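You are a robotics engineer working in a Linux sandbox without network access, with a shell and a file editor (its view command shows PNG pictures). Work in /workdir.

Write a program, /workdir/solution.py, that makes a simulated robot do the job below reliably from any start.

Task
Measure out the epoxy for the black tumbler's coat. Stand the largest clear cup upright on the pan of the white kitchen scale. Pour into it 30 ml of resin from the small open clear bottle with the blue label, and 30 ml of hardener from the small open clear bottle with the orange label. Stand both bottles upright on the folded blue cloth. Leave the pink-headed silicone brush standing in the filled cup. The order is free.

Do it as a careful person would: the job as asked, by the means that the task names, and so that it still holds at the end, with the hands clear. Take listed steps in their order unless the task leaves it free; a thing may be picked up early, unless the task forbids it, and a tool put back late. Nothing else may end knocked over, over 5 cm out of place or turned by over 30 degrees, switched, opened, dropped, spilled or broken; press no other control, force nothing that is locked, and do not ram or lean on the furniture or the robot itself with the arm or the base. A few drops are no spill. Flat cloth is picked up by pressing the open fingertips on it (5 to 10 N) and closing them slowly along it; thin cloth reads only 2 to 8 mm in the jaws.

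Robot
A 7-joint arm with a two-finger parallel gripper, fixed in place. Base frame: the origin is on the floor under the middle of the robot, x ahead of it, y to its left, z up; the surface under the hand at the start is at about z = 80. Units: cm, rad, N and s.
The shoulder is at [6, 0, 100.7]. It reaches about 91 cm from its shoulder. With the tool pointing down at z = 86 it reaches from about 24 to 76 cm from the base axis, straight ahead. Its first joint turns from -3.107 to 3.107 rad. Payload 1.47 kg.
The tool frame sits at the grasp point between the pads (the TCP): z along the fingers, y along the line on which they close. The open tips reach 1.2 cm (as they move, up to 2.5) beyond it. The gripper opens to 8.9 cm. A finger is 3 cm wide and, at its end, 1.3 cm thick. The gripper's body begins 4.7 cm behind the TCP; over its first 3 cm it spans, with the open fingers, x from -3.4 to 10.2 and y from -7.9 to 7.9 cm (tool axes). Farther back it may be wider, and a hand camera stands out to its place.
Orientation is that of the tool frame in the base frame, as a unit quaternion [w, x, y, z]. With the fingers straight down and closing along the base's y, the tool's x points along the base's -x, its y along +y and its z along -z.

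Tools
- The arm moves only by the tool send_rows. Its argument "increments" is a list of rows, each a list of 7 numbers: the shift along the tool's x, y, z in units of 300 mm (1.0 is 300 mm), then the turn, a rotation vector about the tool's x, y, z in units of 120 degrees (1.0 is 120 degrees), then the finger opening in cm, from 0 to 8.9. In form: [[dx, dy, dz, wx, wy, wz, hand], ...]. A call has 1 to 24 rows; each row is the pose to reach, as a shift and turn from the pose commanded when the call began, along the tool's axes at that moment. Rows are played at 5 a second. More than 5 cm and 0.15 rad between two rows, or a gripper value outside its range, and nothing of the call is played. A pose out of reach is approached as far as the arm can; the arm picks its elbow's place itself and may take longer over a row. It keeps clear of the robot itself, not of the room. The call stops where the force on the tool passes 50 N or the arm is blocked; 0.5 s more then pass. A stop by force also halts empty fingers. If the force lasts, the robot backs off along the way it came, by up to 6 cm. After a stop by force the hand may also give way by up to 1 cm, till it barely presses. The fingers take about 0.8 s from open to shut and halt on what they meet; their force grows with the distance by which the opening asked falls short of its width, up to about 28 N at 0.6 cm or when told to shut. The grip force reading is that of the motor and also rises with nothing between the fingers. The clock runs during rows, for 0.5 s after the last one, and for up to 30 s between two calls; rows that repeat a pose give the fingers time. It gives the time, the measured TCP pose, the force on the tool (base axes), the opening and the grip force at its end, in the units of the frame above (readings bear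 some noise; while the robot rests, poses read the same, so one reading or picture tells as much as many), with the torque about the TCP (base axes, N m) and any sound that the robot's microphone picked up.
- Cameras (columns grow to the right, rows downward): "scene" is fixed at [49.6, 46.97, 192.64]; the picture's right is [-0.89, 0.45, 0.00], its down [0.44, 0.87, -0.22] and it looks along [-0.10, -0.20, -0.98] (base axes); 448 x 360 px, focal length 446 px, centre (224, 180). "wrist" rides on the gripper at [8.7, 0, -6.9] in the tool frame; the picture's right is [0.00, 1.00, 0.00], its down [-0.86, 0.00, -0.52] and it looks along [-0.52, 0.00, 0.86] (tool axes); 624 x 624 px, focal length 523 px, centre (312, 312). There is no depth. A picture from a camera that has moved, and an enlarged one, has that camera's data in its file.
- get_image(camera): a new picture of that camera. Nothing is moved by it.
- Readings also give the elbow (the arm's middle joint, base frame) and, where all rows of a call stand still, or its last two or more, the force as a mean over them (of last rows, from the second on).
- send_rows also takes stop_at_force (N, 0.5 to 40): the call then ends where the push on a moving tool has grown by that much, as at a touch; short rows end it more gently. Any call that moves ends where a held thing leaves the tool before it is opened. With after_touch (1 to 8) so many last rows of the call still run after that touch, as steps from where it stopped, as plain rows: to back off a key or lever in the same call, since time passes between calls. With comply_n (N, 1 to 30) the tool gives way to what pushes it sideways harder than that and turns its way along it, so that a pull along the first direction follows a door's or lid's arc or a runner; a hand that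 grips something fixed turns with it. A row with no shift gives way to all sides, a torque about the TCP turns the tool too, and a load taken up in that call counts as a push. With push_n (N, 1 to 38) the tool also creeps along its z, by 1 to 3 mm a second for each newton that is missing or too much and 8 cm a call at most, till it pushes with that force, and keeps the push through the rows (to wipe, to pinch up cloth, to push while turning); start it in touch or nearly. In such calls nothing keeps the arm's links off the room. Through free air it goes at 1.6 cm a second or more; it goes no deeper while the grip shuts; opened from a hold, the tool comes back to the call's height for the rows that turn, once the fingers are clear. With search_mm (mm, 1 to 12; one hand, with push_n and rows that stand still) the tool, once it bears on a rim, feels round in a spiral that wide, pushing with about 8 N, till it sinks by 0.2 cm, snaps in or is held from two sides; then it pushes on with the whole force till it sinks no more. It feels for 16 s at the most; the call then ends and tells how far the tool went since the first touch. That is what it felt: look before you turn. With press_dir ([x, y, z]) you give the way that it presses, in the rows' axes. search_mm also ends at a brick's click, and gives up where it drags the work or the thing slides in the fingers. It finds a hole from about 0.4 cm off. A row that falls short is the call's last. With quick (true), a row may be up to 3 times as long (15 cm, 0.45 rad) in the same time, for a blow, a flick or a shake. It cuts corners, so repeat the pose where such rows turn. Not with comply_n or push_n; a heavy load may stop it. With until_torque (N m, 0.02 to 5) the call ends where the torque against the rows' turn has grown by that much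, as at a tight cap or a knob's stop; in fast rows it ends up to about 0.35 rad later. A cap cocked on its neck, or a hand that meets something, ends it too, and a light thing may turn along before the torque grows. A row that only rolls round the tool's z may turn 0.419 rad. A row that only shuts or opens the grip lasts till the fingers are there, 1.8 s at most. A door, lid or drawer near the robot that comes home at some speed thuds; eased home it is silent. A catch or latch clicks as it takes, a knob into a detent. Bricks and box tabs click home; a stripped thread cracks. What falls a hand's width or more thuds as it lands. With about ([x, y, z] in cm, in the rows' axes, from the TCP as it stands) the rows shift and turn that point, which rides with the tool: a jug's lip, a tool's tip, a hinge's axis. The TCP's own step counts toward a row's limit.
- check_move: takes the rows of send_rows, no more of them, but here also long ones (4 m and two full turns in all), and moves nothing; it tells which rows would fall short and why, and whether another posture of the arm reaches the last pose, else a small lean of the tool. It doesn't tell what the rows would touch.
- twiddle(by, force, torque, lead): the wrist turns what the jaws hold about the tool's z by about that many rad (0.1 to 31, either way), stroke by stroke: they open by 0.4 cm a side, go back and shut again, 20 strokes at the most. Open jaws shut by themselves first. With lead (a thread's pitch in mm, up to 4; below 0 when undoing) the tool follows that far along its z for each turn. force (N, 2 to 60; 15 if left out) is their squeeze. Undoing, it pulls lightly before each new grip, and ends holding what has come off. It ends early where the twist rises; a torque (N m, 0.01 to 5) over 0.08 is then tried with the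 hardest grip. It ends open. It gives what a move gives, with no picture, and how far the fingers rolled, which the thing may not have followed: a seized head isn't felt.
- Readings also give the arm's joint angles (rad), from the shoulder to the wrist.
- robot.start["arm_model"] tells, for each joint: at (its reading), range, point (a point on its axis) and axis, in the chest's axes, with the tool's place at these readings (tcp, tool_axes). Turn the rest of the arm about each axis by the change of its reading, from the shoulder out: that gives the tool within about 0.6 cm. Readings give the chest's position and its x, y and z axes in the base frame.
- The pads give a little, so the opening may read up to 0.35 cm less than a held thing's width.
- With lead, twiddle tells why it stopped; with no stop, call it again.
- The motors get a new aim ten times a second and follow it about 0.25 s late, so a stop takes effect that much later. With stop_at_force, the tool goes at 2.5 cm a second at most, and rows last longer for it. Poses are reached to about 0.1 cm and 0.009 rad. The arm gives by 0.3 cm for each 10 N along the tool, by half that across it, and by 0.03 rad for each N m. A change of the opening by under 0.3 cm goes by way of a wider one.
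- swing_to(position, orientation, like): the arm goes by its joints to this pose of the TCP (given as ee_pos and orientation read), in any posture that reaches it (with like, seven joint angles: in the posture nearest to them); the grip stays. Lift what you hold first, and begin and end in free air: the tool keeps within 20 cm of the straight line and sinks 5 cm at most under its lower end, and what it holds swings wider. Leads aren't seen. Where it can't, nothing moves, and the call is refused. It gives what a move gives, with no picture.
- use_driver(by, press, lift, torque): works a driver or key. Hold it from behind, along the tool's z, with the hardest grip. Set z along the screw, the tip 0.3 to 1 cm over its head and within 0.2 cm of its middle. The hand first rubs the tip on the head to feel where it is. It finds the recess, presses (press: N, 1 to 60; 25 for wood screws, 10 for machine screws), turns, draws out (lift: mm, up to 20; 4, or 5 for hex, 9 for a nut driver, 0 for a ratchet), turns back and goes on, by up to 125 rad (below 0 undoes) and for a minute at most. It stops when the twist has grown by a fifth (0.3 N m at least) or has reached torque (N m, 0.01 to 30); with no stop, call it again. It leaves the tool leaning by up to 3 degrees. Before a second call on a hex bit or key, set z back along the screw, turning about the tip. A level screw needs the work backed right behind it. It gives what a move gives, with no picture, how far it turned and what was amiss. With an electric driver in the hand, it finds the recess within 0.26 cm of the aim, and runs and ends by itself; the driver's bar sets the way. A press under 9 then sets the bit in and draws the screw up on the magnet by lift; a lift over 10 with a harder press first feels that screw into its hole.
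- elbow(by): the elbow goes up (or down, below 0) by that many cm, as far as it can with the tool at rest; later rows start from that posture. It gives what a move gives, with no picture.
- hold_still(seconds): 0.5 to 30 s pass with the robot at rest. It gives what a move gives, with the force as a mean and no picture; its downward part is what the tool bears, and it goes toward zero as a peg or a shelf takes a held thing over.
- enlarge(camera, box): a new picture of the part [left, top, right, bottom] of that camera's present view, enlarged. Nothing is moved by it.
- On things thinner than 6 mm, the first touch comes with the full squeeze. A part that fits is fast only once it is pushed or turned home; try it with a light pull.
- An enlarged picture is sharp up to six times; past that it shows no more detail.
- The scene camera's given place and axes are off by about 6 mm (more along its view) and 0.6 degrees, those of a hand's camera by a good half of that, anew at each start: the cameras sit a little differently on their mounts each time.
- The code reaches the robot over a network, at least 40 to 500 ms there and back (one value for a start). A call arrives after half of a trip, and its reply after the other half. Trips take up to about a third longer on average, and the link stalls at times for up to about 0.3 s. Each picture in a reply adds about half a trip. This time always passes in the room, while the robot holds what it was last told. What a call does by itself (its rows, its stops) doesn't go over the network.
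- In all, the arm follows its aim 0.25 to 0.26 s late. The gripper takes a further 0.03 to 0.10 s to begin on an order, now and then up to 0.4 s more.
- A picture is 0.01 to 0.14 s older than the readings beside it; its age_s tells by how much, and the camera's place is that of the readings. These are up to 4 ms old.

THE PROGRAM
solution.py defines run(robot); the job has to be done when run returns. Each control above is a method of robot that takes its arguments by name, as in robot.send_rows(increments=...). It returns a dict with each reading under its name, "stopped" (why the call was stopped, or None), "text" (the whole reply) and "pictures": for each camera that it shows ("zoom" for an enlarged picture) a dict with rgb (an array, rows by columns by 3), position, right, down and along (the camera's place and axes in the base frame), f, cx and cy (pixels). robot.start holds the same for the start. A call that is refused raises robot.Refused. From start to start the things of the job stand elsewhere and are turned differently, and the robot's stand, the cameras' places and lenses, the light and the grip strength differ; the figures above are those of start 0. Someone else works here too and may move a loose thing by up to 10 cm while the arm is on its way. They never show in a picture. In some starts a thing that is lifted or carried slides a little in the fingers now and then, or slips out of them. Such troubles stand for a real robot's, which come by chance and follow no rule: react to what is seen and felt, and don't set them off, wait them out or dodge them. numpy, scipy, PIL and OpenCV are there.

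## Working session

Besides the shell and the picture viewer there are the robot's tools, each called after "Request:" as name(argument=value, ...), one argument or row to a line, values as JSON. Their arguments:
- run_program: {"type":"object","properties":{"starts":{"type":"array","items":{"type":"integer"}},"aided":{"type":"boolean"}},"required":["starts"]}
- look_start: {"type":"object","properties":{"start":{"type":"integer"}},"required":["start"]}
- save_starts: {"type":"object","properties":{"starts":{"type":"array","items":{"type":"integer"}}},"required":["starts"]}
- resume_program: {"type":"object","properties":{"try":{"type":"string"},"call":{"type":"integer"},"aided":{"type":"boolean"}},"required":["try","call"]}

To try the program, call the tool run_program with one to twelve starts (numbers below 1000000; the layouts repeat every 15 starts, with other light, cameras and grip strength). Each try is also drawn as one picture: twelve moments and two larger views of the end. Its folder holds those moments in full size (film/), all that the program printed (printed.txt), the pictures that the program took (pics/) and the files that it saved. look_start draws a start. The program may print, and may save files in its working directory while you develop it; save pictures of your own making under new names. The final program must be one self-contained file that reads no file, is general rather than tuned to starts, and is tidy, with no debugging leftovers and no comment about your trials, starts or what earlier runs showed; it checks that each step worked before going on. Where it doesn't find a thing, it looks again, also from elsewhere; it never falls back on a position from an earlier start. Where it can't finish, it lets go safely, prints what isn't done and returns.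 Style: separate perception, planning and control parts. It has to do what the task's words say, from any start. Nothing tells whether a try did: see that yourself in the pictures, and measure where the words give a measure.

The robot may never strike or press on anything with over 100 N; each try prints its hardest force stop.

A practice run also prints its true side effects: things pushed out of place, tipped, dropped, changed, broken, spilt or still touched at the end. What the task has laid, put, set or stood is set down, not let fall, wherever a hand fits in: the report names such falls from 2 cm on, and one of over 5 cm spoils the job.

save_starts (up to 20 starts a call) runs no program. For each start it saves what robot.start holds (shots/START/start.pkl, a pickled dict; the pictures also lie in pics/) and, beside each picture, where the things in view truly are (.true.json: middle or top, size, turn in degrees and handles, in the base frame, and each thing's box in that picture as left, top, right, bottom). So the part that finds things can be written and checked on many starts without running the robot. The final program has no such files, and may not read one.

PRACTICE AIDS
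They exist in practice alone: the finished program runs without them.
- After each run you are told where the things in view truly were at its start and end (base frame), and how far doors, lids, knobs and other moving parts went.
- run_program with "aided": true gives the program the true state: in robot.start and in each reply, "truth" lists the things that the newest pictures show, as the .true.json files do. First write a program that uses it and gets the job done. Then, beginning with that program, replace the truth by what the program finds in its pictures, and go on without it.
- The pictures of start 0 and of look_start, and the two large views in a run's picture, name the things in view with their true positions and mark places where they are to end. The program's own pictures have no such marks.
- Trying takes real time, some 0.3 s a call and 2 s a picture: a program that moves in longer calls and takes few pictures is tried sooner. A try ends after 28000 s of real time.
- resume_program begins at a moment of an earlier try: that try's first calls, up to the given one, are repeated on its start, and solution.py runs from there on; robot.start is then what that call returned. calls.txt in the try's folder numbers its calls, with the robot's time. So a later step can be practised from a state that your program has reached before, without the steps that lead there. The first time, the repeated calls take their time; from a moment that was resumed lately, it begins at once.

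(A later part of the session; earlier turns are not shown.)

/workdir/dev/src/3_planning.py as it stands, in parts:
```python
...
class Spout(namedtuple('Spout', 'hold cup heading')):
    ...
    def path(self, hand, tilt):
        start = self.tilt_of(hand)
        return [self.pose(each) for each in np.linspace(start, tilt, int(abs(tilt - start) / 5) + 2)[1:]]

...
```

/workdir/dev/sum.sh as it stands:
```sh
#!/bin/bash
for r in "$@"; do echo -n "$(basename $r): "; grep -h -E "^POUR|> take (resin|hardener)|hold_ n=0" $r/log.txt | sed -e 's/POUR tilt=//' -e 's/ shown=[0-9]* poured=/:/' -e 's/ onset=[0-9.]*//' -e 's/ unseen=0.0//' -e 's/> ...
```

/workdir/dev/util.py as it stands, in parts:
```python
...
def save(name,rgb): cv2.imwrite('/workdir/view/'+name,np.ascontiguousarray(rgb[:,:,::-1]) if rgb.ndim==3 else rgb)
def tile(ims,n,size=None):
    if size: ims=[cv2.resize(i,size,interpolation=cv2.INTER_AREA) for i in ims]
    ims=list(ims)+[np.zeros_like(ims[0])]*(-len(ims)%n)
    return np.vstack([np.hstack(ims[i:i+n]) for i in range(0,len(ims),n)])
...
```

Request:
run_program(
  starts=[200,205,313,306,418,310,417,40],
  aided=true,
)

```text
start 200: the program ran to its end; ended at 487 s after 257 calls; force stops 0; side effects: none; picture: runs/042_start200/film.png
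truly, at the start (base frame, cm): large mixing cup middle [73.8, -5.3, 84.5], turned 6.0 degrees; kitchen scale pan top [43.0, 28.9, 81.8], turned -45.0 degrees; fast resin bottle middle [27.3, 39.3, 86.9], turned -116.0 degrees; folded cleaning cloth middle [14.0, 50.8, 81.0], turned 45.0 degrees; fast hardener bottle middle [55.2, 8.4, 86.9], turned 54.0 degrees; silicone brush middle [60.6, -4.4, 80.5], turned -45.0 degrees; big cup top [73.8, -5.3, 80.4], turned 6.0 degrees; kitchen scale tare button middle [39.5, 17.6, 81.9], slid to -0.0 (shut 0.0, open 0.2); kitchen scale middle [41.7, 27.6, 80.9], turned -45.0 degrees
truly, at the end (base frame, cm): large mixing cup middle [43.4, 28.9, 86.3], turned 46.0 degrees; kitchen scale pan top [43.0, 28.9, 81.8], turned -45.0 degrees; fast resin bottle middle [9.5, 51.0, 88.9], turned -98.0 degrees; folded cleaning cloth middle [14.0, 50.8, 81.0], turned 45.0 degrees; fast hardener bottle middle [14.0, 45.8, 88.9], turned 123.0 degrees; silicone brush middle [41.6, 30.1, 89.0], turned -131.0 degrees; big cup top [43.4, 28.9, 82.2], turned 46.0 degrees; kitchen scale middle [41.7, 27.6, 80.9], turned -45.0 degrees; kitchen scale tare button middle [39.5, 17.6, 81.9], slid to -0.0 (shut 0.0, open 0.2); mixing cup middle [38.5, 55.5, 83.3], turned -48.0 degrees; drive socket middle [59.9, 53.3, 89.6], turned to 0.0 degrees (shut 0.0, open 360.0); cup turner middle [64.7, 48.3, 86.9], turned -45.0 degrees; turner arm middle [71.0, 42.1, 89.6], turned 135.0 degrees; mixing cup middle [33.2, 62.2, 83.3], turned -63.0 degrees
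truly, parts that move: kitchen scale tare button slides from 0 (shut) to 2 (open) mm: -0 at the start, -0 to -0 on the way, -0 at the end; drive socket turns from 0 (shut) to 360 (open) degrees: 0 at the start, 0 to 0 on the way, 0 at the end; turner switch turns from -12 (shut) to 12 (open) degrees: -12 at the start, -12 to -12 on the way, -12 at the end
Poured: 31 g of resin, 30 g of hardener
Done.

start 205: the program ran to its end; ended at 476 s after 292 calls; force stops 0; side effects: none; picture: runs/042_start205/film.png
truly, at the start (base frame, cm): large mixing cup middle [64.3, 22.5, 84.5], turned 78.0 degrees; kitchen scale pan top [43.0, 35.9, 81.8], turned -45.0 degrees; fast resin bottle middle [34.0, 47.9, 86.9], turned -18.0 degrees; folded cleaning cloth middle [17.4, 56.2, 81.0], turned 145.0 degrees; fast hardener bottle middle [53.6, 11.5, 86.9], turned 131.0 degrees; silicone brush middle [60.6, 2.7, 80.5], turned -45.0 degrees; big cup top [64.3, 22.5, 80.4], turned 78.0 degrees; kitchen scale tare button middle [39.5, 24.7, 81.9], slid to -0.0 (shut 0.0, open 0.2); kitchen scale middle [41.7, 34.7, 80.9], turned -45.0 degrees
truly, at the end (base frame, cm): large mixing cup middle [43.0, 36.3, 86.3], turned 109.0 degrees; kitchen scale pan top [43.0, 35.9, 81.8], turned -45.0 degrees; fast resin bottle middle [13.0, 55.6, 88.9], turned 13.0 degrees; folded cleaning cloth middle [17.4, 56.2, 81.0], turned 145.0 degrees; fast hardener bottle middle [18.4, 51.3, 88.9], turned -149.0 degrees; silicone brush middle [41.2, 37.3, 89.0], turned -123.0 degrees; big cup top [43.0, 36.3, 82.2], turned 109.0 degrees; kitchen scale middle [41.7, 34.7, 80.9], turned -45.0 degrees; kitchen scale tare button middle [39.5, 24.7, 81.9], slid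 to -0.0 (shut 0.0, open 0.2); mixing cup middle [38.5, 62.6, 83.3], turned -48.0 degrees; turner switch middle [56.2, 63.9, 94.1], turned to -12.0 degrees (shut -12.0, open 12.0); drive socket middle [59.9, 60.4, 89.6], turned to 0.0 degrees (shut 0.0, open 360.0); cup turner middle [64.7, 55.4, 86.9], turned -45.0 degrees; turner arm middle [71.0, 49.2, 89.6], turned 135.0 degrees; mixing cup middle [33.2, 69.3, 83.3], turned -63.0 degrees
truly, parts that move: kitchen scale tare button slides from 0 (shut) to 2 (open) mm: -0 at the start, -0 to -0 on the way, -0 at the end; turner switch turns from -12 (shut) to 12 (open) degrees: -12 at the start, -12 to -12 on the way, -12 at the end; drive socket turns from 0 (shut) to 360 (open) degrees: 0 at the start, 0 to 0 on the way, 0 at the end
Setback: the cup is not where it was
Poured: 31 g of resin, 31 g of hardener
Done.

start 313: the program ran to its end; ended at 402 s after 253 calls; force stops 0; side effects: none; picture: runs/042_start313/film.png
truly, at the start (base frame, cm): large mixing cup middle [58.5, 23.4, 84.5], turned 149.0 degrees; kitchen scale pan top [43.0, 28.9, 81.8], turned -45.0 degrees; fast resin bottle middle [35.8, 46.1, 86.9], turned -7.0 degrees; folded cleaning cloth middle [15.6, 49.4, 81.0], turned -136.0 degrees; fast hardener bottle middle [50.4, 4.1, 86.9], turned -4.0 degrees; silicone brush middle [60.6, -4.4, 80.5], turned -45.0 degrees; big cup top [58.5, 23.4, 80.4], turned 149.0 degrees; kitchen scale tare button middle [39.5, 17.6, 81.9], slid to -0.0 (shut 0.0, open 0.2); kitchen scale middle [41.7, 27.6, 80.9], turned -45.0 degrees
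truly, at the end (base frame, cm): large mixing cup middle [43.0, 29.0, 86.3], turned 162.0 degrees; kitchen scale pan top [43.0, 28.9, 81.8], turned -45.0 degrees; fast resin bottle middle [10.7, 49.7, 88.9], turned 0.0 degrees; folded cleaning cloth middle [15.6, 49.4, 81.0], turned -136.0 degrees; fast hardener bottle middle [15.4, 44.5, 88.9], turned 73.0 degrees; silicone brush middle [41.2, 30.0, 89.0], turned -129.0 degrees; big cup top [43.0, 29.0, 82.2], turned 162.0 degrees; kitchen scale middle [41.7, 27.6, 80.9], turned -45.0 degrees; kitchen scale tare button middle [39.5, 17.6, 81.9], slid to -0.0 (shut 0.0, open 0.2); mixing cup middle [38.5, 55.5, 83.3], turned -48.0 degrees; turner switch middle [56.2, 56.8, 94.1], turned to -12.0 degrees (shut -12.0, open 12.0); drive socket middle [59.9, 53.3, 89.6], turned to 0.0 degrees (shut 0.0, open 360.0); cup turner middle [64.7, 48.3, 86.9], turned -45.0 degrees; turner arm middle [71.0, 42.1, 89.6], turned 135.0 degrees; mixing cup middle [33.2, 62.2, 83.3], turned -63.0 degrees
truly, parts that move: kitchen scale tare button slides from 0 (shut) to 2 (open) mm: -0 at the start, -0 to -0 on the way, -0 at the end; turner switch turns from -12 (shut) to 12 (open) degrees: -12 at the start, -12 to -12 on the way, -12 at the end; drive socket turns from 0 (shut) to 360 (open) degrees: 0 at the start, 0 to 0 on the way, 0 at the end
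Poured: 31 g of resin, 30 g of hardener
Done.

start 306: the program ran to its end; ended at 512 s after 334 calls; force stops 0; side effects: none; picture: runs/042_start306/film.png
truly, at the start (base frame, cm): large mixing cup middle [60.3, 16.1, 84.5], turned -69.0 degrees; kitchen scale pan top [43.0, 28.9, 81.8], turned -45.0 degrees; fast resin bottle middle [22.0, 35.5, 86.9], turned 171.0 degrees; folded cleaning cloth middle [11.2, 50.0, 81.0], turned -42.0 degrees; fast hardener bottle middle [72.1, 7.2, 86.9], turned -75.0 degrees; silicone brush middle [60.6, -4.4, 80.5], turned -45.0 degrees; big cup top [60.3, 16.1, 80.4], turned -69.0 degrees
truly, at the end (base frame, cm): large mixing cup middle [43.1, 29.6, 86.3], turned -39.0 degrees; kitchen scale pan top [43.0, 28.9, 81.8], turned -45.0 degrees; fast resin bottle middle [11.1, 55.2, 88.9], turned -163.0 degrees; folded cleaning cloth middle [11.2, 50.0, 81.0], turned -42.0 degrees; fast hardener bottle middle [15.9, 50.3, 88.9], turned -6.0 degrees; silicone brush middle [41.4, 30.8, 89.0], turned -129.0 degrees; big cup top [43.1, 29.6, 82.2], turned -39.0 degrees; kitchen scale middle [41.7, 27.6, 80.9], turned -45.0 degrees; kitchen scale tare button middle [39.5, 17.6, 81.9], slid to -0.0 (shut 0.0, open 0.2); mixing cup middle [38.5, 55.5, 83.3], turned -48.0 degrees; turner switch middle [56.2, 56.8, 94.1], turned to -12.0 degrees (shut -12.0, open 12.0); drive socket middle [59.9, 53.3, 89.6], turned to 0.0 degrees (shut 0.0, open 360.0); cup turner middle [64.7, 48.3, 86.9], turned -45.0 degrees; turner arm middle [71.0, 42.1, 89.6], turned 135.0 degrees; mixing cup middle [33.2, 62.2, 83.3], turned -63.0 degrees
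truly, parts that move: turner switch turns from -12 (shut) to 12 (open) degrees: -12 at the start, -12 to -12 on the way, -12 at the end; drive socket turns from 0 (shut) to 360 (open) degrees: 0 at the start, 0 to 0 on the way, 0 at the end; kitchen scale tare button slides from 0 (shut) to 2 (open) mm: -0 at the start, -0 to -0 on the way, -0 at the end
Poured: 31 g of resin, 33 g of hardener
Done.

start 418: the program ran to its end; ended at 438 s after 289 calls; force stops 0; side effects: none; picture: runs/042_start418/film.png
truly, at the start (base frame, cm): large mixing cup middle [58.5, 23.4, 84.5], turned 149.0 degrees; kitchen scale pan top [43.0, 28.9, 81.8], turned -45.0 degrees; fast resin bottle middle [35.8, 46.1, 86.9], turned -7.0 degrees; folded cleaning cloth middle [15.6, 49.4, 81.0], turned -136.0 degrees; fast hardener bottle middle [50.4, 4.1, 86.9], turned -4.0 degrees; silicone brush middle [60.6, -4.4, 80.5], turned -45.0 degrees; big cup top [58.5, 23.4, 80.4], turned 149.0 degrees; kitchen scale tare button middle [39.5, 17.6, 81.9], slid to -0.0 (shut 0.0, open 0.2)
truly, at the end (base frame, cm): large mixing cup middle [42.8, 29.0, 86.3], turned 167.0 degrees; kitchen scale pan top [43.0, 28.9, 81.8], turned -45.0 degrees; fast resin bottle middle [10.9, 49.8, 88.9], turned -5.0 degrees; folded cleaning cloth middle [15.6, 49.4, 81.0], turned -136.0 degrees; fast hardener bottle middle [15.5, 45.0, 88.9], turned 74.0 degrees; silicone brush middle [41.1, 30.3, 89.0], turned -128.0 degrees; big cup top [42.8, 29.0, 82.2], turned 167.0 degrees; kitchen scale middle [41.7, 27.6, 80.9], turned -45.0 degrees; kitchen scale tare button middle [39.5, 17.6, 81.9], slid to -0.0 (shut 0.0, open 0.2); mixing cup middle [38.5, 55.5,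 83.3], turned -48.0 degrees; turner switch middle [56.2, 56.8, 94.1], turned to -12.0 degrees (shut -12.0, open 12.0); drive socket middle [59.9, 53.3, 89.6], turned to 0.0 degrees (shut 0.0, open 360.0); cup turner middle [64.7, 48.3, 86.9], turned -45.0 degrees; turner arm middle [71.0, 42.1, 89.6], turned 135.0 degrees; mixing cup middle [33.2, 62.2, 83.3], turned -63.0 degrees
truly, parts that move: kitchen scale tare button slides from 0 (shut) to 2 (open) mm: -0 at the start, -0 to -0 on the way, -0 at the end; turner switch turns from -12 (shut) to 12 (open) degrees: -12 at the start, -12 to -12 on the way, -12 at the end; drive socket turns from 0 (shut) to 360 (open) degrees: 0 at the start, 0 to 0 on the way, 0 at the end
Setback: the cup is not where it was
Poured: 32 g of resin, 30 g of hardener
Done.

start 310: the program ran to its end; ended at 493 s after 276 calls; force stops 0; side effects: none; picture: runs/042_start310/film.png
truly, at the start (base frame, cm): large mixing cup middle [64.3, 22.5, 84.5], turned 78.0 degrees; kitchen scale pan top [43.0, 35.9, 81.8], turned -45.0 degrees; fast resin bottle middle [34.0, 47.9, 86.9], turned -18.0 degrees; folded cleaning cloth middle [17.4, 56.2, 81.0], turned 145.0 degrees; fast hardener bottle middle [53.6, 11.5, 86.9], turned 131.0 degrees; silicone brush middle [60.6, 2.7, 80.5], turned -45.0 degrees; big cup top [64.3, 22.5, 80.4], turned 78.0 degrees
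truly, at the end (base frame, cm): large mixing cup middle [42.9, 35.9, 86.3], turned 105.0 degrees; kitchen scale pan top [43.0, 35.9, 81.8], turned -45.0 degrees; fast resin bottle middle [12.7, 55.3, 88.9], turned 5.0 degrees; folded cleaning cloth middle [17.4, 56.2, 81.0], turned 145.0 degrees; fast hardener bottle middle [18.3, 51.4, 88.9], turned -156.0 degrees; silicone brush middle [41.2, 37.1, 89.0], turned -124.0 degrees; big cup top [42.9, 35.9, 82.2], turned 105.0 degrees; kitchen scale tare button middle [39.5, 24.7, 81.9], slid to -0.0 (shut 0.0, open 0.2); kitchen scale middle [41.7, 34.7, 80.9], turned -45.0 degrees; mixing cup middle [38.5, 62.6, 83.3], turned -48.0 degrees; turner switch middle [56.2, 63.9, 94.1], turned to -12.0 degrees (shut -12.0, open 12.0); drive socket middle [59.9, 60.4, 89.6], turned to 0.0 degrees (shut 0.0, open 360.0); cup turner middle [64.7, 55.4, 86.9], turned -45.0 degrees; turner arm middle [71.0, 49.2, 89.6], turned 135.0 degrees; mixing cup middle [33.2, 69.3, 83.3], turned -63.0 degrees
truly, parts that move: turner switch turns from -12 (shut) to 12 (open) degrees: -12 at the start, -12 to -12 on the way, -12 at the end; kitchen scale tare button slides from 0 (shut) to 2 (open) mm: -0 at the start, -0 to -0 on the way, -0 at the end; drive socket turns from 0 (shut) to 360 (open) degrees: 0 at the start, 0 to 0 on the way, 0 at the end
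Setback: the cup is not where it was
Poured: 31 g of resin, 31 g of hardener
Done.

start 417: the program ran to its end; ended at 400 s after 264 calls; force stops 0; side effects: none; picture: runs/042_start417/film.png
truly, at the start (base frame, cm): large mixing cup middle [47.9, 24.3, 84.5], turned 130.0 degrees; kitchen scale pan top [35.9, 35.9, 81.8], turned -45.0 degrees; fast resin bottle middle [18.7, 41.2, 86.9], turned -176.0 degrees; folded cleaning cloth middle [8.1, 57.1, 81.0], turned -61.0 degrees; fast hardener bottle middle [50.0, 9.8, 86.9], turned 143.0 degrees; silicone brush middle [53.5, 2.7, 80.5], turned -45.0 degrees; big cup top [47.9, 24.3, 80.4], turned 130.0 degrees; mixing cup middle [31.5, 62.6, 83.3], turned -49.0 degrees; kitchen scale middle [34.6, 34.6, 80.9], turned -45.0 degrees
truly, at the end (base frame, cm): large mixing cup middle [35.6, 36.5, 86.3], turned 145.0 degrees; kitchen scale pan top [35.9, 35.9, 81.8], turned -45.0 degrees; fast resin bottle middle [3.6, 58.6, 88.9], turned -146.0 degrees; folded cleaning cloth middle [8.1, 57.1, 81.0], turned -61.0 degrees; fast hardener bottle middle [13.0, 55.6, 88.9], turned -147.0 degrees; silicone brush middle [33.7, 37.5, 89.1], turned -117.0 degrees; big cup top [35.6, 36.5, 82.2], turned 145.0 degrees; kitchen scale tare button middle [32.5, 24.7, 81.9], slid to -0.0 (shut 0.0, open 0.2); kitchen scale middle [34.6, 34.6, 80.9], turned -45.0 degrees; mixing cup middle [31.5, 62.6, 83.3], turned -49.0 degrees; turner switch middle [49.2, 63.9, 94.1], turned to -12.0 degrees (shut -12.0, open 12.0); drive socket middle [52.8, 60.3, 89.6], turned to 0.0 degrees (shut 0.0, open 360.0); cup turner middle [57.7, 55.4, 86.9], turned -45.0 degrees; turner arm middle [64.0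, 49.1, 89.6], turned 135.0 degrees; mixing cup middle [26.2, 69.3, 83.3], turned -63.0 degrees
truly, parts that move: turner switch turns from -12 (shut) to 12 (open) degrees: -12 at the start, -12 to -12 on the way, -12 at the end; drive socket turns from 0 (shut) to 360 (open) degrees: 0 at the start, 0 to 0 on the way, 0 at the end; kitchen scale tare button slides from 0 (shut) to 2 (open) mm: -0 at the start, -0 to -0 on the way, -0 at the end
Poured: 31 g of resin, 31 g of hardener
Done.

start 40: the program ran to its end; ended at 481 s after 303 calls; force stops 0; side effects: none; picture: runs/042_start40/film.png
truly, at the start (base frame, cm): large mixing cup middle [64.3, 22.5, 84.5], turned 78.0 degrees; kitchen scale pan top [43.0, 35.9, 81.8], turned -45.0 degrees; fast resin bottle middle [34.0, 47.9, 86.9], turned -18.0 degrees; folded cleaning cloth middle [17.5, 56.2, 81.0], turned 145.0 degrees; fast hardener bottle middle [53.6, 11.5, 86.9], turned 131.0 degrees; silicone brush middle [60.6, 2.7, 80.5], turned -45.0 degrees; big cup top [64.3, 22.5, 80.4], turned 78.0 degrees; kitchen scale middle [41.7, 34.6, 80.9], turned -45.0 degrees; kitchen scale tare button middle [39.5, 24.7, 81.9], slid to -0.0 (shut 0.0, open 0.2)
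truly, at the end (base frame, cm): large mixing cup middle [43.0, 36.0, 86.3], turned 111.0 degrees; kitchen scale pan top [43.0, 35.9, 81.8], turned -45.0 degrees; fast resin bottle middle [12.6, 55.3, 88.9], turned 10.0 degrees; folded cleaning cloth middle [17.5, 56.2, 81.0], turned 145.0 degrees; fast hardener bottle middle [18.3, 51.5, 88.9], turned -149.0 degrees; silicone brush middle [41.2, 37.0, 89.0], turned -124.0 degrees; big cup top [43.0, 36.0, 82.2], turned 111.0 degrees; kitchen scale tare button middle [39.5, 24.7, 81.9], slid to -0.0 (shut 0.0, open 0.2); kitchen scale middle [41.7, 34.6, 80.9], turned -45.0 degrees; mixing cup middle [38.5, 62.6, 83.3], turned -49.0 degrees; cup turner middle [64.8, 55.4, 86.9], turned -45.0 degrees; turner arm middle [71.1, 49.1, 89.6], turned 135.0 degrees; mixing cup middle [33.2, 69.3, 83.3], turned -63.0 degrees
truly, parts that move: kitchen scale tare button slides from 0 (shut) to 2 (open) mm: -0 at the start, -0 to -0 on the way, -0 at the end; drive socket turns from 0 (shut) to 360 (open) degrees: 0 at the start, 0 to 0 on the way, 0 at the end; turner switch turns from -12 (shut) to 12 (open) degrees: -12 at the start, -12 to -12 on the way, -12 at the end
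Poured: 31 g of resin, 30 g of hardener
Done.
```

```bash
cd /workdir; md5sum solution.py; bash dev/sum.sh runs/042_*; for s in 205 418 310; do echo == $s; grep -n -B14 -A12 "^> doubt" runs/042_start$s/log.txt | cut -c1-170 | sed -e 's/ q=\[[^]]*\]*//' | grep -v -E "elbow|check"; done
```

```text
a5da2adb96a6869f7d72e3c460f42853  solution.py
042_start200: r WAIT 89.0:5 WAIT 93.0:17 WAIT 93.6:25 WAIT 92.4:30 WAIT WAIT 90.8:31 h WAIT 89.0:7 WAIT 92.3:20 WAIT 91.4:27 WAIT 90.3:29 WAIT 89.6:30 
     brush: 90 34 35 50 28 28 p35 p35 p35  searches 1 doubts 0 reads 21
042_start205: r WAIT 87.5:1 unseen=6.0 WAIT 88.5:3 unseen=11.0 WAIT 91.1:8 WAIT 92.4:15 WAIT WAIT 94.3:24 WAIT 93.2:28 WAIT 93.1:31 h WAIT 89.0:8 WAIT WAIT WAIT 92.0:19 WAIT 91.7:25 WAIT 90.9:28 WAIT 90.6:31 
     brush: 90 35 35 46 28 28 p35 p35 p31  searches 1 doubts 1 reads 27
042_start306: r WAIT 89.0:4 WAIT 89.1:8 WAIT WAIT 93.4:19 WAIT WAIT 93.5:28 WAIT 91.8:31 h WAIT 79.4:0 unseen=7.0 WAIT 80.4:0 unseen=14.0 WAIT 78.7:0 unseen=21.0 WAIT 80.6:0 unseen=26.9 WAIT 81.5:0 unseen=30.0 WAIT 81.9:0 unseen=30.0 WAIT 82.6:0 unseen=30.0 WAIT WAIT 83.3:-
     brush: 89 34 32 50 28 28 p35 p32 p31  searches 1 doubts 0 reads 49
042_start310: r WAIT 89.0:5 WAIT 93.0:17 WAIT WAIT 93.6:25 WAIT 92.4:29 WAIT WAIT 91.8:31 h WAIT 89.0:8 WAIT 92.0:20 WAIT 91.2:26 WAIT 90.1:28 WAIT 90.3:31 
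     brush: 89 35 34 50 27 27 p35 p35 p35  searches 1 doubts 1 reads 22
042_start313: r WAIT 89.0:4 WAIT WAIT 93.3:17 WAIT 93.7:26 WAIT 92.0:30 WAIT 90.7:31 h WAIT 89.0:7 WAIT 92.3:20 WAIT 91.4:27 WAIT 90.3:30 
     brush: 90 35 32 50 28 28 p35 p33 p33  searches 1 doubts 0 reads 19
042_start40: r WAIT 89.0:6 WAIT 92.7:18 WAIT 92.9:26 WAIT 90.0:26 unseen=3.2 WAIT 89.4:26 unseen=5.0 WAIT 90.0:26 unseen=5.0 WAIT 90.7:28 WAIT 91.7:31 h WAIT 89.0:9 WAIT WAIT 91.6:20 WAIT 91.1:26 WAIT 89.9:27 unseen=1.6 WAIT 87.1:27 unseen=3.0 WAIT 87.9:27 unseen=3.0 WAIT 
     brush: 89 34 33 50 27 27 p35 p33 p33  searches 1 doubts 0 reads 37
042_start417: r WAIT 89.0:5 WAIT 93.0:17 WAIT WAIT 93.6:26 WAIT WAIT 91.9:29 WAIT 91.6:31 h WAIT 89.0:8 WAIT WAIT 92.0:20 WAIT 91.2:26 WAIT 90.1:28 WAIT WAIT 90.3:31 
     brush: 89 35 35 50 50 26 26 p35 p35 p36  searches 1 doubts 0 reads 24
042_start418: r WAIT 87.5:2 unseen=5.0 WAIT 88.5:4 unseen=10.0 WAIT 91.1:9 WAIT 92.6:17 WAIT 93.8:25 WAIT 92.7:28 WAIT 93.0:32 h WAIT 89.0:4 WAIT 93.3:16 WAIT 93.9:25 WAIT 92.2:28 WAIT 91.9:30 
     brush: 90 32 32 50 29 29 p35 p33 p32  searches 1 doubts 1 reads 24
== 205
61-  #37 image wrist
62-    saw cup [64.32 22.51 80.  ] s=0.84 err=0.02 (of ('cup',)) 0.8s
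63-< drift [-0.01  0.03  0.  ]
64-  #38 send_ n=3 t=75.7 p=[62.47, 26.15, 95.58] o=3.98 F=[0.2, 1.0, 0.0]   ELB 127.77
65-  #39 send_ n=1 t=76.6 p=[62.42, 25.97, 95.53] o=3.98 F=[1.7, -0.3, 0.4]   ELB 127.77
66-> drift cup
67-  #40 image wrist
68-    saw cup [64.32 22.49 80.  ] s=0.81 err=0.03 (of ('cup',)) 0.4s
69-< drift [-0.  0.  0.]
70-    TRUE large mixing cup [64.3 22.5 84.5] -> [61.4 17.3 84.5] 78.0 0
71-  #41 send_ n=2 t=78.3 p=[62.48, 25.83, 92.88] o=3.98 F=[0.7, 0.0, 1.0]   ELB 127.39
72-> drift cup
73-  #42 image wrist
74-    saw  (of ('cup',)) 0.2s
75:> doubt cup
76-> make_safe
77-    TRUE large mixing cup [61.3 17.1 84.5] -> [60.2 15.2 84.5] 78.0 0
78-  #43 send_ n=2 t=79.9 p=[62.52, 25.89, 95.57] o=3.98 F=[-0.7, -0.4, -0.5]   ELB 127.77
79-  #45 send_ n=3 t=81.3 p=[62.23, 25.91, 104.95] o=3.98 F=[-0.2, 0.2, 0.5]   ELB 128.76
80-> cup_is_on_pan
81-  #46 swing_to REFUSED it found no way there; nothing moved
82-  #47 send_ n=8 t=83.7 p=[35.54, 28.4, 105.93] o=3.98 F=[-0.9, 0.1, 0.9]   ELB 127.25
83-  #48 send_ n=2 t=85.3 p=[35.63, 28.45, 106.03] o=8.86 F=[-0.4, 0.0, 0.6]   ELB 127.41
84-  #49 image wrist
85-    saw scale [43.05 35.99 81.8 ] s=0.92 err=0.10  2.3s
86-< cup_is_on_pan False
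87-> move_cup
== 418
61-> drift cup
62-  #38 image wrist
63-    saw cup [58.42 23.48 80.  ] s=0.85 err=0.12 (of ('cup',)) 0.9s
64-< drift [-0.   -0.01  0.  ]
65-  #39 send_ n=3 t=72.6 p=[59.54, 19.69, 95.68] o=4.0 F=[0.1, -0.2, 0.3]   ELB 129.39
66-> drift cup
67-  #40 image wrist
68-    saw cup [58.41 23.48 80.  ] s=0.84 err=0.12 (of ('cup',)) 0.5s
69-< drift [-0.01 -0.01  0.  ]
70-    TRUE large mixing cup [58.5 23.4 84.5] -> [55.6 18.  84.5] 147.0 0
71-  #41 send_ n=2 t=74.3 p=[59.52, 19.77, 92.7] o=4.0 F=[0.5, -0.5, 0.2]   ELB 128.87
72-> drift cup
73-  #42 image wrist
74-    saw  (of ('cup',)) 0.2s
75:> doubt cup
76-> make_safe
77-  #43 send_ n=2 t=75.7 p=[59.63, 19.72, 95.71] o=4.0 F=[-0.5, 0.1, 0.6]   ELB 129.3
78-  #44 send_ n=3 t=76.9 p=[59.69, 19.53, 104.96] o=4.0 F=[0.5, -0.4, 0.4]   ELB 129.91
79-> cup_is_on_pan
80-  #45 swing_to REFUSED it found no way there; nothing moved
81-  #46 send_ n=7 t=78.9 p=[38.72, 24.63, 106.01] o=4.0 F=[-0.8, -0.5, -0.2]   ELB 127.41
82-  #47 send_ n=2 t=80.3 p=[38.73, 24.65, 106.04] o=8.87 F=[-0.6, 0.0, -0.1]   ELB 127.41
83-  #48 image wrist
84-    saw scale [42.98 29.   81.8 ] s=0.93 err=0.10 | cup [55.25 17.63 80.  ] s=0.67 err=0.14  1.9s
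85-< cup_is_on_pan False
86-> move_cup
87-  #49 swing n=0 t=84.6 p=[49.58, 15.64, 106.0] o=8.87 F=[0.9, 0.3, -0.2]   ELB 127.2
== 310
61-  #37 image wrist
62-    saw cup [64.33 22.46 80.  ] s=0.80 err=0.05 (of ('cup',)) 0.8s
63-< drift [-0.01 -0.03  0.  ]
64-  #38 send_ n=3 t=80.7 p=[62.55, 25.85, 95.61] o=3.98 F=[-0.1, -0.2, 0.0]   ELB 127.84
65-> drift cup
66-  #39 image wrist
67-    saw cup [64.37 22.43 80.  ] s=0.73 err=0.10 (of ('cup',)) 0.5s
68-< drift [ 0.03 -0.06  0.  ]
69-    TRUE large mixing cup [64.3 22.5 84.5] -> [58.7 23.9 84.5] 77.0 0
70-  #40 send_ n=2 t=82.9 p=[62.46, 25.9, 92.67] o=3.91 F=[-1.6, 0.5, 0.0]   ELB 127.0
71-> drift cup
72-    TRUE large mixing cup [58.7 23.9 84.5] -> [56.3 24.6 84.5] 77.0 0
73-  #41 image wrist
74-    saw  (of ('cup',)) 0.2s
75:> doubt cup
76-> make_safe
77-  #42 send_ n=2 t=85.7 p=[62.44, 25.88, 95.58] o=3.91 F=[-0.2, 0.9, -0.3]   ELB 127.7
78-  #44 send_ n=3 t=87.4 p=[62.26, 25.7, 104.98] o=3.91 F=[-0.2, -0.5, -0.4]   ELB 128.46
79-> cup_is_on_pan
80-  #45 swing_to REFUSED it found no way there; nothing moved
81-  #46 send_ n=8 t=90.1 p=[35.67, 28.55, 105.78] o=3.91 F=[0.1, 1.6, 0.4]   ELB 127.18
82-  #47 send_ n=2 t=91.9 p=[35.68, 28.54, 105.83] o=8.88 F=[0.5, 0.3, 0.0]   ELB 127.18
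83-  #48 image wrist
84-    saw scale [43.06 35.99 81.8 ] s=0.91 err=0.11  2.1s
85-< cup_is_on_pan False
86-> move_cup
87-  #49 swing n=0 t=97.3 p=[58.69, 20.38, 105.96] o=8.88 F=[0.4, 0.0, -0.2]   ELB 130.22
```

```bash
cd /workdir; awk '/^> take hardener/{f=1} f' runs/042_start306/log.txt | grep -E "^POUR|ring|TRUE fast hard|^> (take|lift|come|stand)|^< (take|come)" | cut -c1-150 | head -90; echo; for s in 306 40 205; do echo == $s; awk '/^> take brush/{f=1} f' runs/042_start$s/log.txt | grep -E "TRUE sil|brush_hold H|saw|send_" | cut -c1-150 | sed -e 's/ q=\[[^]]*\]*//' | head -24; done
```

```text
> take hardener
    ring (array([ 4.2 ,  0.  , -2.31]), np.float64(29.5))
> lift
    TRUE fast hardener bottle [72.   7.2 86.9] -> [72.   7.2 89. ] -75.0 0
    TRUE fast hardener bottle [72.   7.2 89. ] -> [ 71.9   6.9 104.3] -79.0 2
< take_bottle Hold(point=array([ 4.2 ,  0.  , -2.31]), pitch=0.5226726449589068)
> come_to_cup
    TRUE fast hardener bottle [ 71.9   6.9 104.3] -> [ 39.5  19.9 104.1] -65.0 2
    TRUE fast hardener bottle [ 39.5  19.9 104.1] -> [39.5 20.1 99.6] -65.0 2
    ring (array([ 3.77,  0.  , -2.5 ]), np.float64(32.1))
    ring (array([ 3.77,  0.  , -2.5 ]), np.float64(32.1))
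< come_to_cup Spout(hold=Hold(point=array([ 3.77,  0.  , -2.5 ]), pitch=np.float64(0.5598353444636132)), cup=array([43.11, 29.64, 81.8 ]), heading=np.
    TRUE fast hardener bottle [39.5 20.1 99.6] -> [39.7 19.8 97.6] -63.0 22
    TRUE fast hardener bottle [39.7 19.8 97.6] -> [39.8 20.3 95.4] -55.0 44
    TRUE fast hardener bottle [39.8 20.4 95.3] -> [40.1 21.3 93.8] -46.0 61
    ring (array([ 3.51,  0.  , -2.73]), np.float64(36.5))
    TRUE fast hardener bottle [40.2 21.6 93.9] -> [40.4 22.5 93.2] -38.0 70
POUR tilt=79.4 shown=45 poured=0 onset=74.4 unseen=7.0
    ring (array([ 3.53,  0.  , -2.74]), np.float64(36.3))
POUR tilt=80.4 shown=45 poured=0 onset=75.9 unseen=14.0
    ring (array([ 3.33,  0.  , -2.88]), np.float64(39.3))
POUR tilt=78.7 shown=45 poured=0 onset=73.1 unseen=21.0
    ring (array([ 3.32,  0.  , -2.88]), np.float64(38.9))
POUR tilt=80.6 shown=45 poured=0 onset=74.6 unseen=26.9
    ring (array([ 3.31,  0.  , -2.85]), np.float64(38.2))
POUR tilt=81.5 shown=45 poured=0 onset=76.1 unseen=30.0
    ring (array([ 3.35,  0.  , -2.87]), np.float64(39.6))
POUR tilt=81.9 shown=45 poured=0 onset=76.8 unseen=30.0
    ring (array([ 3.33,  0.  , -2.9 ]), np.float64(40.5))
POUR tilt=82.6 shown=45 poured=0 onset=77.5 unseen=30.0
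    ring (array([ 3.34,  0.  , -2.89]), np.float64(39.9))
POUR tilt=83.3 shown=44 poured=-1 onset=78.3 unseen=31.0
    ring (array([ 3.29,  0.  , -2.87]), np.float64(39.4))
POUR tilt=84.0 shown=46 poured=1 onset=78.3 unseen=0.0
    ring (array([ 3.31, -0.  , -2.87]), np.float64(38.4))
POUR tilt=83.4 shown=46 poured=1 onset=78.3 unseen=7.0
    ring (array([ 3.35,  0.  , -2.87]), np.float64(39.0))
POUR tilt=84.4 shown=47 poured=2 onset=79.8 unseen=13.0
    ring (array([ 3.34,  0.  , -2.89]), np.float64(39.6))
POUR tilt=87.0 shown=50 poured=5 onset=79.8 unseen=0.0
    ring (array([ 3.37,  0.  , -2.88]), np.float64(38.0))
POUR tilt=87.8 shown=54 poured=9 onset=79.8 unseen=8.0
    ring (array([ 3.33,  0.  , -2.9 ]), np.float64(38.4))
POUR tilt=88.0 shown=56 poured=11 onset=81.3 unseen=14.5
    ring (array([ 3.36, -0.  , -2.89]), np.float64(38.0))
POUR tilt=87.8 shown=59 poured=14 onset=81.3 unseen=0.0
    ring (array([ 3.35, -0.  , -2.89]), np.float64(37.4))
POUR tilt=89.9 shown=64 poured=19 onset=82.8 unseen=0.0
    ring (array([ 3.32,  0.  , -2.89]), np.float64(46.9))
POUR tilt=90.6 shown=69 poured=24 onset=83.5 unseen=0.0
    ring (array([ 3.32,  0.  , -2.89]), np.float64(37.4))
    TRUE fast hardener bottle [40.7 23.  93.6] -> [40.3 22.  93.8] -30.0 81
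POUR tilt=90.4 shown=78 poured=33 onset=81.7 unseen=0.0
    ring (array([ 3.97, -0.  , -2.76]), np.float64(34.8))
    TRUE fast hardener bottle [40.4 22.  93.9] -> [39.7 20.  99.7] -65.0 3
> stand_on_cloth
    ring (array([ 3.58,  0.  , -2.89]), np.float64(37.2))
    TRUE fast hardener bottle [39.7 20.  99.7] -> [ 39.6  20.1 104.2] -65.0 3
    TRUE fast hardener bottle [ 39.6  20.1 104.2] -> [ 16.4  50.1 103.9] -7.0 3
    TRUE fast hardener bottle [ 16.4  50.1 103.9] -> [16.1 50.2 90.9] -6.0 3
    TRUE fast hardener bottle [16.1 50.2 90.9] -> [16.1 50.1 89. ] -6.0 3
> take brush
> lift

== 306
  #304 send_ n=2 t=465.6 p=[56.1, -9.02, 81.91] o=1.08 F=[-0.2, 0.2, 0.2]   ELB 126.22
< brush_hold Hold(point=array([ 6.95,  0.  , 12.5 ]), pitch=0.6064730448058836)
    TRUE silicone brush [60.6 -4.4 80.6] -> [60.6 -4.3 82.5] -44.0 89
  #306 send_ n=2 t=466.7 p=[56.08, -8.94, 83.89] o=1.08 F=[0.4, 0.3, 0.5]   ELB 127.07
    TRUE silicone brush [60.6 -4.3 82.5] -> [62.8 -2.  98.8] -53.0 34
  #307 send_ n=13 t=469.9 p=[61.02, -3.8, 104.92] o=1.08 F=[-0.4, 0.2, -0.1]   ELB 127.6
    TRUE silicone brush [62.8 -2.  98.8] -> [ 44.7  30.9 101.6] -59.0 32
  #308 send_ n=11 t=473.4 p=[42.84, 29.4, 107.95] o=1.08 F=[0.0, 0.3, 0.0]   ELB 130.15
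    saw cup [43.08 29.65 81.8 ] s=0.75 err=0.10 (of ('cup',)) 1.2s
< brush_hold Hold(point=array([ 6.49,  0.03, 13.04]), pitch=0.5543297891385124)
    TRUE silicone brush [ 44.7  30.9 101.6] -> [39.9 31.8 98.5] -127.0 50
  #311 send_ n=11 t=477.6 p=[36.21, 34.05, 103.74] o=1.08 F=[-0.4, 0.1, 0.3]   ELB 130.43
  #312 send_ n=1 t=478.3 p=[35.87, 33.99, 103.6] o=1.08 F=[-0.7, 0.1, -0.1]   ELB 130.43
< brush_hold Hold(point=array([ 6.39,  0.03, 13.04]), pitch=0.5477892310951508)
    TRUE silicone brush [39.5 31.8 98.4] -> [41.8 30.7 91. ] -130.0 28
  #314 send_ n=7 t=481.2 p=[40.0, 31.69, 97.45] o=1.08 F=[-0.4, -1.2, 0.3]   ELB 130.13
    TRUE silicone brush [41.8 30.7 91. ] -> [41.6 30.6 89.2] -130.0 28
  #315 send_ n=12 t=483.8 p=[39.87, 31.6, 95.63] o=1.08 F=[0.2, -0.4, 0.8] stopped in row 10: the force on the 
  #316 send_ n=2 t=485.1 p=[39.87, 31.61, 95.63] o=2.76 F=[0.4, 0.3, -0.4]   ELB 130.0
  #317 send_ n=3 t=486.3 p=[40.16, 31.48, 99.59] o=2.76 F=[0.4, -0.5, -1.2]   ELB 129.89
  #318 send_ n=3 t=487.6 p=[40.16, 31.57, 105.01] o=2.76 F=[0.6, -0.2, -0.5]   ELB 130.41
  #320 send_ n=11 t=490.4 p=[38.34, 25.84, 105.95] o=2.76 F=[-0.4, -1.3, 0.0]   ELB 127.32
  #321 send_ n=2 t=492.0 p=[38.34, 25.83, 105.9] o=8.91 F=[0.1, -0.4, 1.5]   ELB 127.28
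    saw scale [43.09 28.98 81.8 ] s=0.92 err=0.12 | cup [43.13 29.62 81.8 ] s=0.78 err=0.03  2.3s
== 40
  #274 send_ n=2 t=435.7 p=[56.15, -1.95, 81.98] o=1.08 F=[0.3, -1.1, 0.9]   ELB 127.29
< brush_hold Hold(point=array([ 6.9 ,  0.  , 12.45]), pitch=0.6102714223908539)
    TRUE silicone brush [60.7  2.7 80.6] -> [60.7  2.8 82.4] -44.0 89
  #276 send_ n=2 t=437.0 p=[56.18, -1.81, 83.89] o=1.08 F=[-0.4, 0.6, -0.5]   ELB 127.97
    TRUE silicone brush [60.7  2.8 82.4] -> [63.   4.8 98.8] -52.0 34
  #277 send_ n=12 t=440.1 p=[61.23, 3.01, 104.9] o=1.08 F=[-0.2, -0.1, -1.3]   ELB 127.4
    TRUE silicone brush [63.   4.8 98.8] -> [ 44.7  37.8 101.7] -54.0 33
  #278 send_ n=11 t=442.9 p=[42.93, 36.11, 107.92] o=1.08 F=[0.6, 0.3, -0.3]   ELB 128.6
    saw cup [43.11 36.03 81.8 ] s=0.69 err=0.11 (of ('cup',)) 0.9s
< brush_hold Hold(point=array([ 6.65, -0.02, 12.79]), pitch=0.5800830681560365)
    TRUE silicone brush [ 44.6  37.8 101.7] -> [39.5 37.7 98.4] -122.0 50
  #281 send_ n=11 t=447.1 p=[35.77, 39.48, 103.63] o=1.08 F=[-0.4, 2.0, -0.5]   ELB 130.12
< brush_hold Hold(point=array([ 6.66,  0.02, 12.73]), pitch=0.5825369857000193)
    TRUE silicone brush [39.5 37.7 98.4] -> [41.6 36.8 91. ] -125.0 27
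  #283 send_ n=8 t=449.8 p=[39.91, 37.56, 97.42] o=1.08 F=[0.3, -0.1, 0.1]   ELB 129.09
    TRUE silicone brush [41.6 36.8 91. ] -> [41.6 36.9 89.3] -125.0 27
  #284 send_ n=12 t=452.3 p=[39.94, 37.61, 95.69] o=1.08 F=[0.3, 0.4, 0.8] stopped in row 9: the force on the t
  #285 send_ n=2 t=453.8 p=[39.9, 37.52, 95.69] o=2.8 F=[0.1, 0.8, -0.2]   ELB 128.71
  #286 send_ n=3 t=455.0 p=[40.37, 37.42, 99.67] o=2.78 F=[-0.2, 0.5, -0.2]   ELB 129.05
  #287 send_ n=4 t=456.4 p=[40.35, 37.46, 105.11] o=2.78 F=[0.7, 0.5, -0.8]   ELB 129.84
  #290 send_ n=2 t=462.7 p=[38.79, 31.84, 105.97] o=8.89 F=[-0.8, 0.3, 0.3]   ELB 129.08
    saw scale [43.04 36.03 81.8 ] s=0.92 err=0.14 | cup [43.08 36.01 81.8 ] s=0.89 err=0.09  1.8s
  #293 send_ n=2 t=466.3 p=[35.57, 28.53, 105.86] o=8.89 F=[1.1, 0.4, -0.8]   ELB 127.18
    saw scale [43.13 36.03 81.8 ] s=0.92 err=0.18 | cup [43.06 36.01 81.8 ] s=0.64 err=0.06  1.7s
== 205
  #263 send_ n=2 t=428.1 p=[56.01, -1.84, 81.91] o=1.08 F=[1.2, -1.0, 1.8]   ELB 127.15
< brush_hold Hold(point=array([ 6.93,  0.  , 12.38]), pitch=0.6100609904618497)
    TRUE silicone brush [60.6  2.7 80.5] -> [60.6  2.8 82.4] -45.0 90
  #265 send_ n=2 t=429.4 p=[55.98, -1.79, 83.84] o=1.08 F=[-0.4, -0.9, -0.4]   ELB 127.92
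    TRUE silicone brush [60.6  2.8 82.4] -> [62.7  4.8 99. ] -52.0 35
  #266 send_ n=12 t=432.6 p=[60.83, 3.0, 105.13] o=1.08 F=[0.1, -0.2, 0.0]   ELB 127.54
    TRUE silicone brush [62.7  4.8 99. ] -> [ 44.8  38.  101.9] -53.0 35
  #267 send_ n=11 t=435.5 p=[42.91, 36.19, 107.97] o=1.08 F=[0.1, 0.1, 0.9]   ELB 129.36
    saw cup [42.94 36.29 81.8 ] s=0.67 err=0.06 (of ('cup',)) 1.1s
< brush_hold Hold(point=array([ 6.98, -0.11, 12.48]), pitch=0.6087127013615536)
    TRUE silicone brush [ 44.8  38.1 101.9] -> [39.  38.  98.1] -122.0 46
  #270 send_ n=11 t=439.9 p=[35.5, 39.7, 103.59] o=1.08 F=[-0.5, 0.4, 0.2]   ELB 129.79
< brush_hold Hold(point=array([ 6.23,  0.08, 12.94]), pitch=0.5414715331133599)
    TRUE silicone brush [39. 38. 98.] -> [41.5 37.2 90.8] -123.0 28
  #272 send_ n=7 t=442.2 p=[39.72, 38.0, 97.26] o=1.08 F=[0.0, 0.2, 0.0]   ELB 128.72
    TRUE silicone brush [41.5 37.2 90.8] -> [41.5 37.1 89.2] -123.0 28
  #273 send_ n=12 t=444.5 p=[39.75, 37.96, 95.68] o=1.08 F=[0.2, 0.1, 1.0] stopped in row 8: the force on the t
  #274 send_ n=2 t=445.9 p=[39.75, 37.96, 95.68] o=2.79 F=[0.2, 0.3, 0.5]   ELB 128.79
  #275 send_ n=3 t=447.2 p=[39.82, 37.81, 99.66] o=2.79 F=[-0.5, -0.8, -0.9]   ELB 129.44
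  #276 send_ n=3 t=448.6 p=[39.94, 37.96, 105.12] o=2.79 F=[0.3, -0.4, -0.9]   ELB 129.73
  #279 send_ n=2 t=454.7 p=[38.65, 32.08, 105.98] o=8.89 F=[0.1, -0.2, 0.5]   ELB 129.22
    saw scale [42.93 36.05 81.8 ] s=0.92 err=0.17 | cup [42.92 36.29 81.8 ] s=0.89 err=0.08  2.1s
  #282 send_ n=2 t=458.8 p=[35.35, 28.52, 106.14] o=8.89 F=[0.1, -0.3, -0.3]   ELB 126.98
    saw scale [43.12 35.99 81.8 ] s=0.92 err=0.15 | cup [42.9  36.28 81.8 ] s=0.61 err=0.10  2.0s
```

```bash
cd /workdir; awk '/^POUR tilt=89.9 shown=64/{f=1} f' runs/042_start306/log.txt | head -48 | cut -c1-210 | sed -e 's/ q=\[[^]]*\]*//'; grep -c . runs/042_start306/calls.txt; ls runs/042_start306/pics | grep png | sort -n | tail -32 | tr '\n' ' '
```

```text
POUR tilt=89.9 shown=64 poured=19 onset=82.8 unseen=0.0
    ring (array([ 3.32,  0.  , -2.89]), np.float64(46.9))
  #260 send_ n=24 t=403.2 p=[40.87, 23.41, 93.53] o=5.01 F=[0.0, -0.1, -1.4]   ELB 127.22
> read_tilted 64
  #261 image wrist
< read_tilted 69
  #262 hold_ n=0 t=405.6 p=[40.87, 23.41, 93.53] o=5.01 F=[0.6, 0.0, -0.5]   ELB 127.22
> read_tilted 64
  #263 image wrist
< read_tilted 69
POUR tilt=90.6 shown=69 poured=24 onset=83.5 unseen=0.0
    ring (array([ 3.32,  0.  , -2.89]), np.float64(37.4))
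  #265 send_ n=24 t=411.6 p=[40.86, 23.53, 93.66] o=5.01 F=[0.0, -0.8, -0.9]   ELB 127.09
> read_tilted 69
  #266 image wrist
    TRUE fast hardener bottle [40.7 23.  93.6] -> [40.3 22.  93.8] -30.0 81
  #267 send_ n=2 t=413.0 p=[40.53, 22.44, 93.99] o=5.01 F=[0.2, 0.3, -1.3]   ELB 128.95
  #268 image wrist
< read_tilted 78
  #269 hold_ n=0 t=415.5 p=[40.54, 22.44, 94.03] o=5.01 F=[-1.3, 0.2, -1.4]   ELB 128.95
> read_tilted 69
  #270 image wrist
< read_tilted 78
POUR tilt=90.4 shown=78 poured=33 onset=81.7 unseen=0.0
    ring (array([ 3.97, -0.  , -2.76]), np.float64(34.8))
    TRUE fast hardener bottle [40.4 22.  93.9] -> [39.7 20.  99.7] -65.0 3
  #271 send_ n=17 t=419.9 p=[39.69, 20.05, 100.41] o=5.01 F=[-0.1, 1.0, -1.2]   ELB 127.64
> stand_on_cloth
  #272 image wrist
    ring (array([ 3.58,  0.  , -2.89]), np.float64(37.2))
    TRUE fast hardener bottle [39.7 20.  99.7] -> [ 39.6  20.1 104.2] -65.0 3
  #273 send_ n=2 t=421.2 p=[39.6, 20.09, 104.96] o=5.01 F=[0.4, 0.9, -0.9]   ELB 126.84
> choose hardener
< choose (array([16.04, 50.28, 89.6 ]), 50, np.float64(-1.01))
    TRUE fast hardener bottle [ 39.6  20.1 104.2] -> [ 16.4  50.1 103.9] -7.0 3
  #275 send_ n=11 t=424.4 p=[16.27, 50.33, 105.12] o=5.01 F=[-0.6, 0.2, -1.1]   ELB 130.53
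  #276 elbow n=0 t=425.2 p=[16.29, 50.34, 105.09] o=5.01 F=[-0.2, 0.8, -0.9]   SHORT row 1 ELB 130.56
  #277 image scene
> set_down
    TRUE fast hardener bottle [ 16.4  50.1 103.9] -> [16.1 50.2 90.9] -6.0 3
  #278 send_ n=6 t=427.1 p=[16.0, 50.41, 92.08] o=5.01 F=[-0.1, -0.2, -0.9]   ELB 129.92
    TRUE fast hardener bottle [16.1 50.2 90.9] -> [16.1 50.1 89. ] -6.0 3
  #279 send_ n=14 t=429.0 p=[15.96, 50.32, 90.17] o=5.01 F=[0.4, 0.4, -0.7] stopped in row 6: the force on the tool changed by as much as was asked; the commanded p
  #280 send_ n=2 t=430.3 p=[15.97, 50.21, 90.18] o=7.63 F=[-0.4, 0.6, 0.2]   ELB 129.35
  #281 send_ n=5 t=431.9 p=[20.51, 44.63, 95.69] o=7.63 F=[1.2, 0.0, 1.0]   ELB 130.26
  #282 send_ n=3 t=433.1 p=[20.46, 44.61, 105.16] o=7.63 F=[-0.5, -0.6, -0.1]   ELB 130.12
> make_safe
> bottle_is_on_cloth hardener
322
269_wrist.png 272_wrist.png 274_wrist.png 277_wrist.png 279_wrist.png 283_wrist.png 285_wrist.png 288_wrist.png 290_wrist.png 293_wrist.png 295_wrist.png 299_wrist.png 301_wrist.png 304_wrist.png 306_wrist.png 308_wrist.png 311_wrist.png 316_scene.png 325_wrist.png 328_wrist.png 332_wrist.png 336_wrist.png 339_wrist.png 341_wrist.png 345_wrist.png 351_wrist.png 354_wrist.png 363_wrist.png 366_wrist.png 370_wrist.png 373_wrist.png 376_wrist.png 
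```

```bash
cd /workdir; python3 - <<'E'
import sys,glob,cv2,numpy as np
sys.path.insert(0,'dev'); from util import *
A=[]
for n in (293,295,299,301,304,306,308,311):
    im=cv2.resize(cv2.imread(f'runs/042_start306/pics/{n}_wrist.png')[:,:,::-1].copy(),(390,390),interpolation=cv2.INTER_AREA); cv2.putText(im,str(n),(5,22),0,0.7,(255,0,0),2); A.append(im)
save('p306.png',tile(A,4))
E
cp runs/042_start306/pics/{293,295,299,301,304,306,308,311}_wrist.* dev/data/ 2>/dev/null; ls dev/data | head -30
```

```text
014
015
016
017
022pics
024
029_75
029_78
029_80
030_84
030_87
030_88
034_84
034_89
034_96
034_98
038_200
038_205
040_313
040_418
293_wrist.json
293_wrist.png
295_wrist.json
295_wrist.png
299_wrist.json
299_wrist.png
301_wrist.json
301_wrist.png
304_wrist.json
304_wrist.png
```

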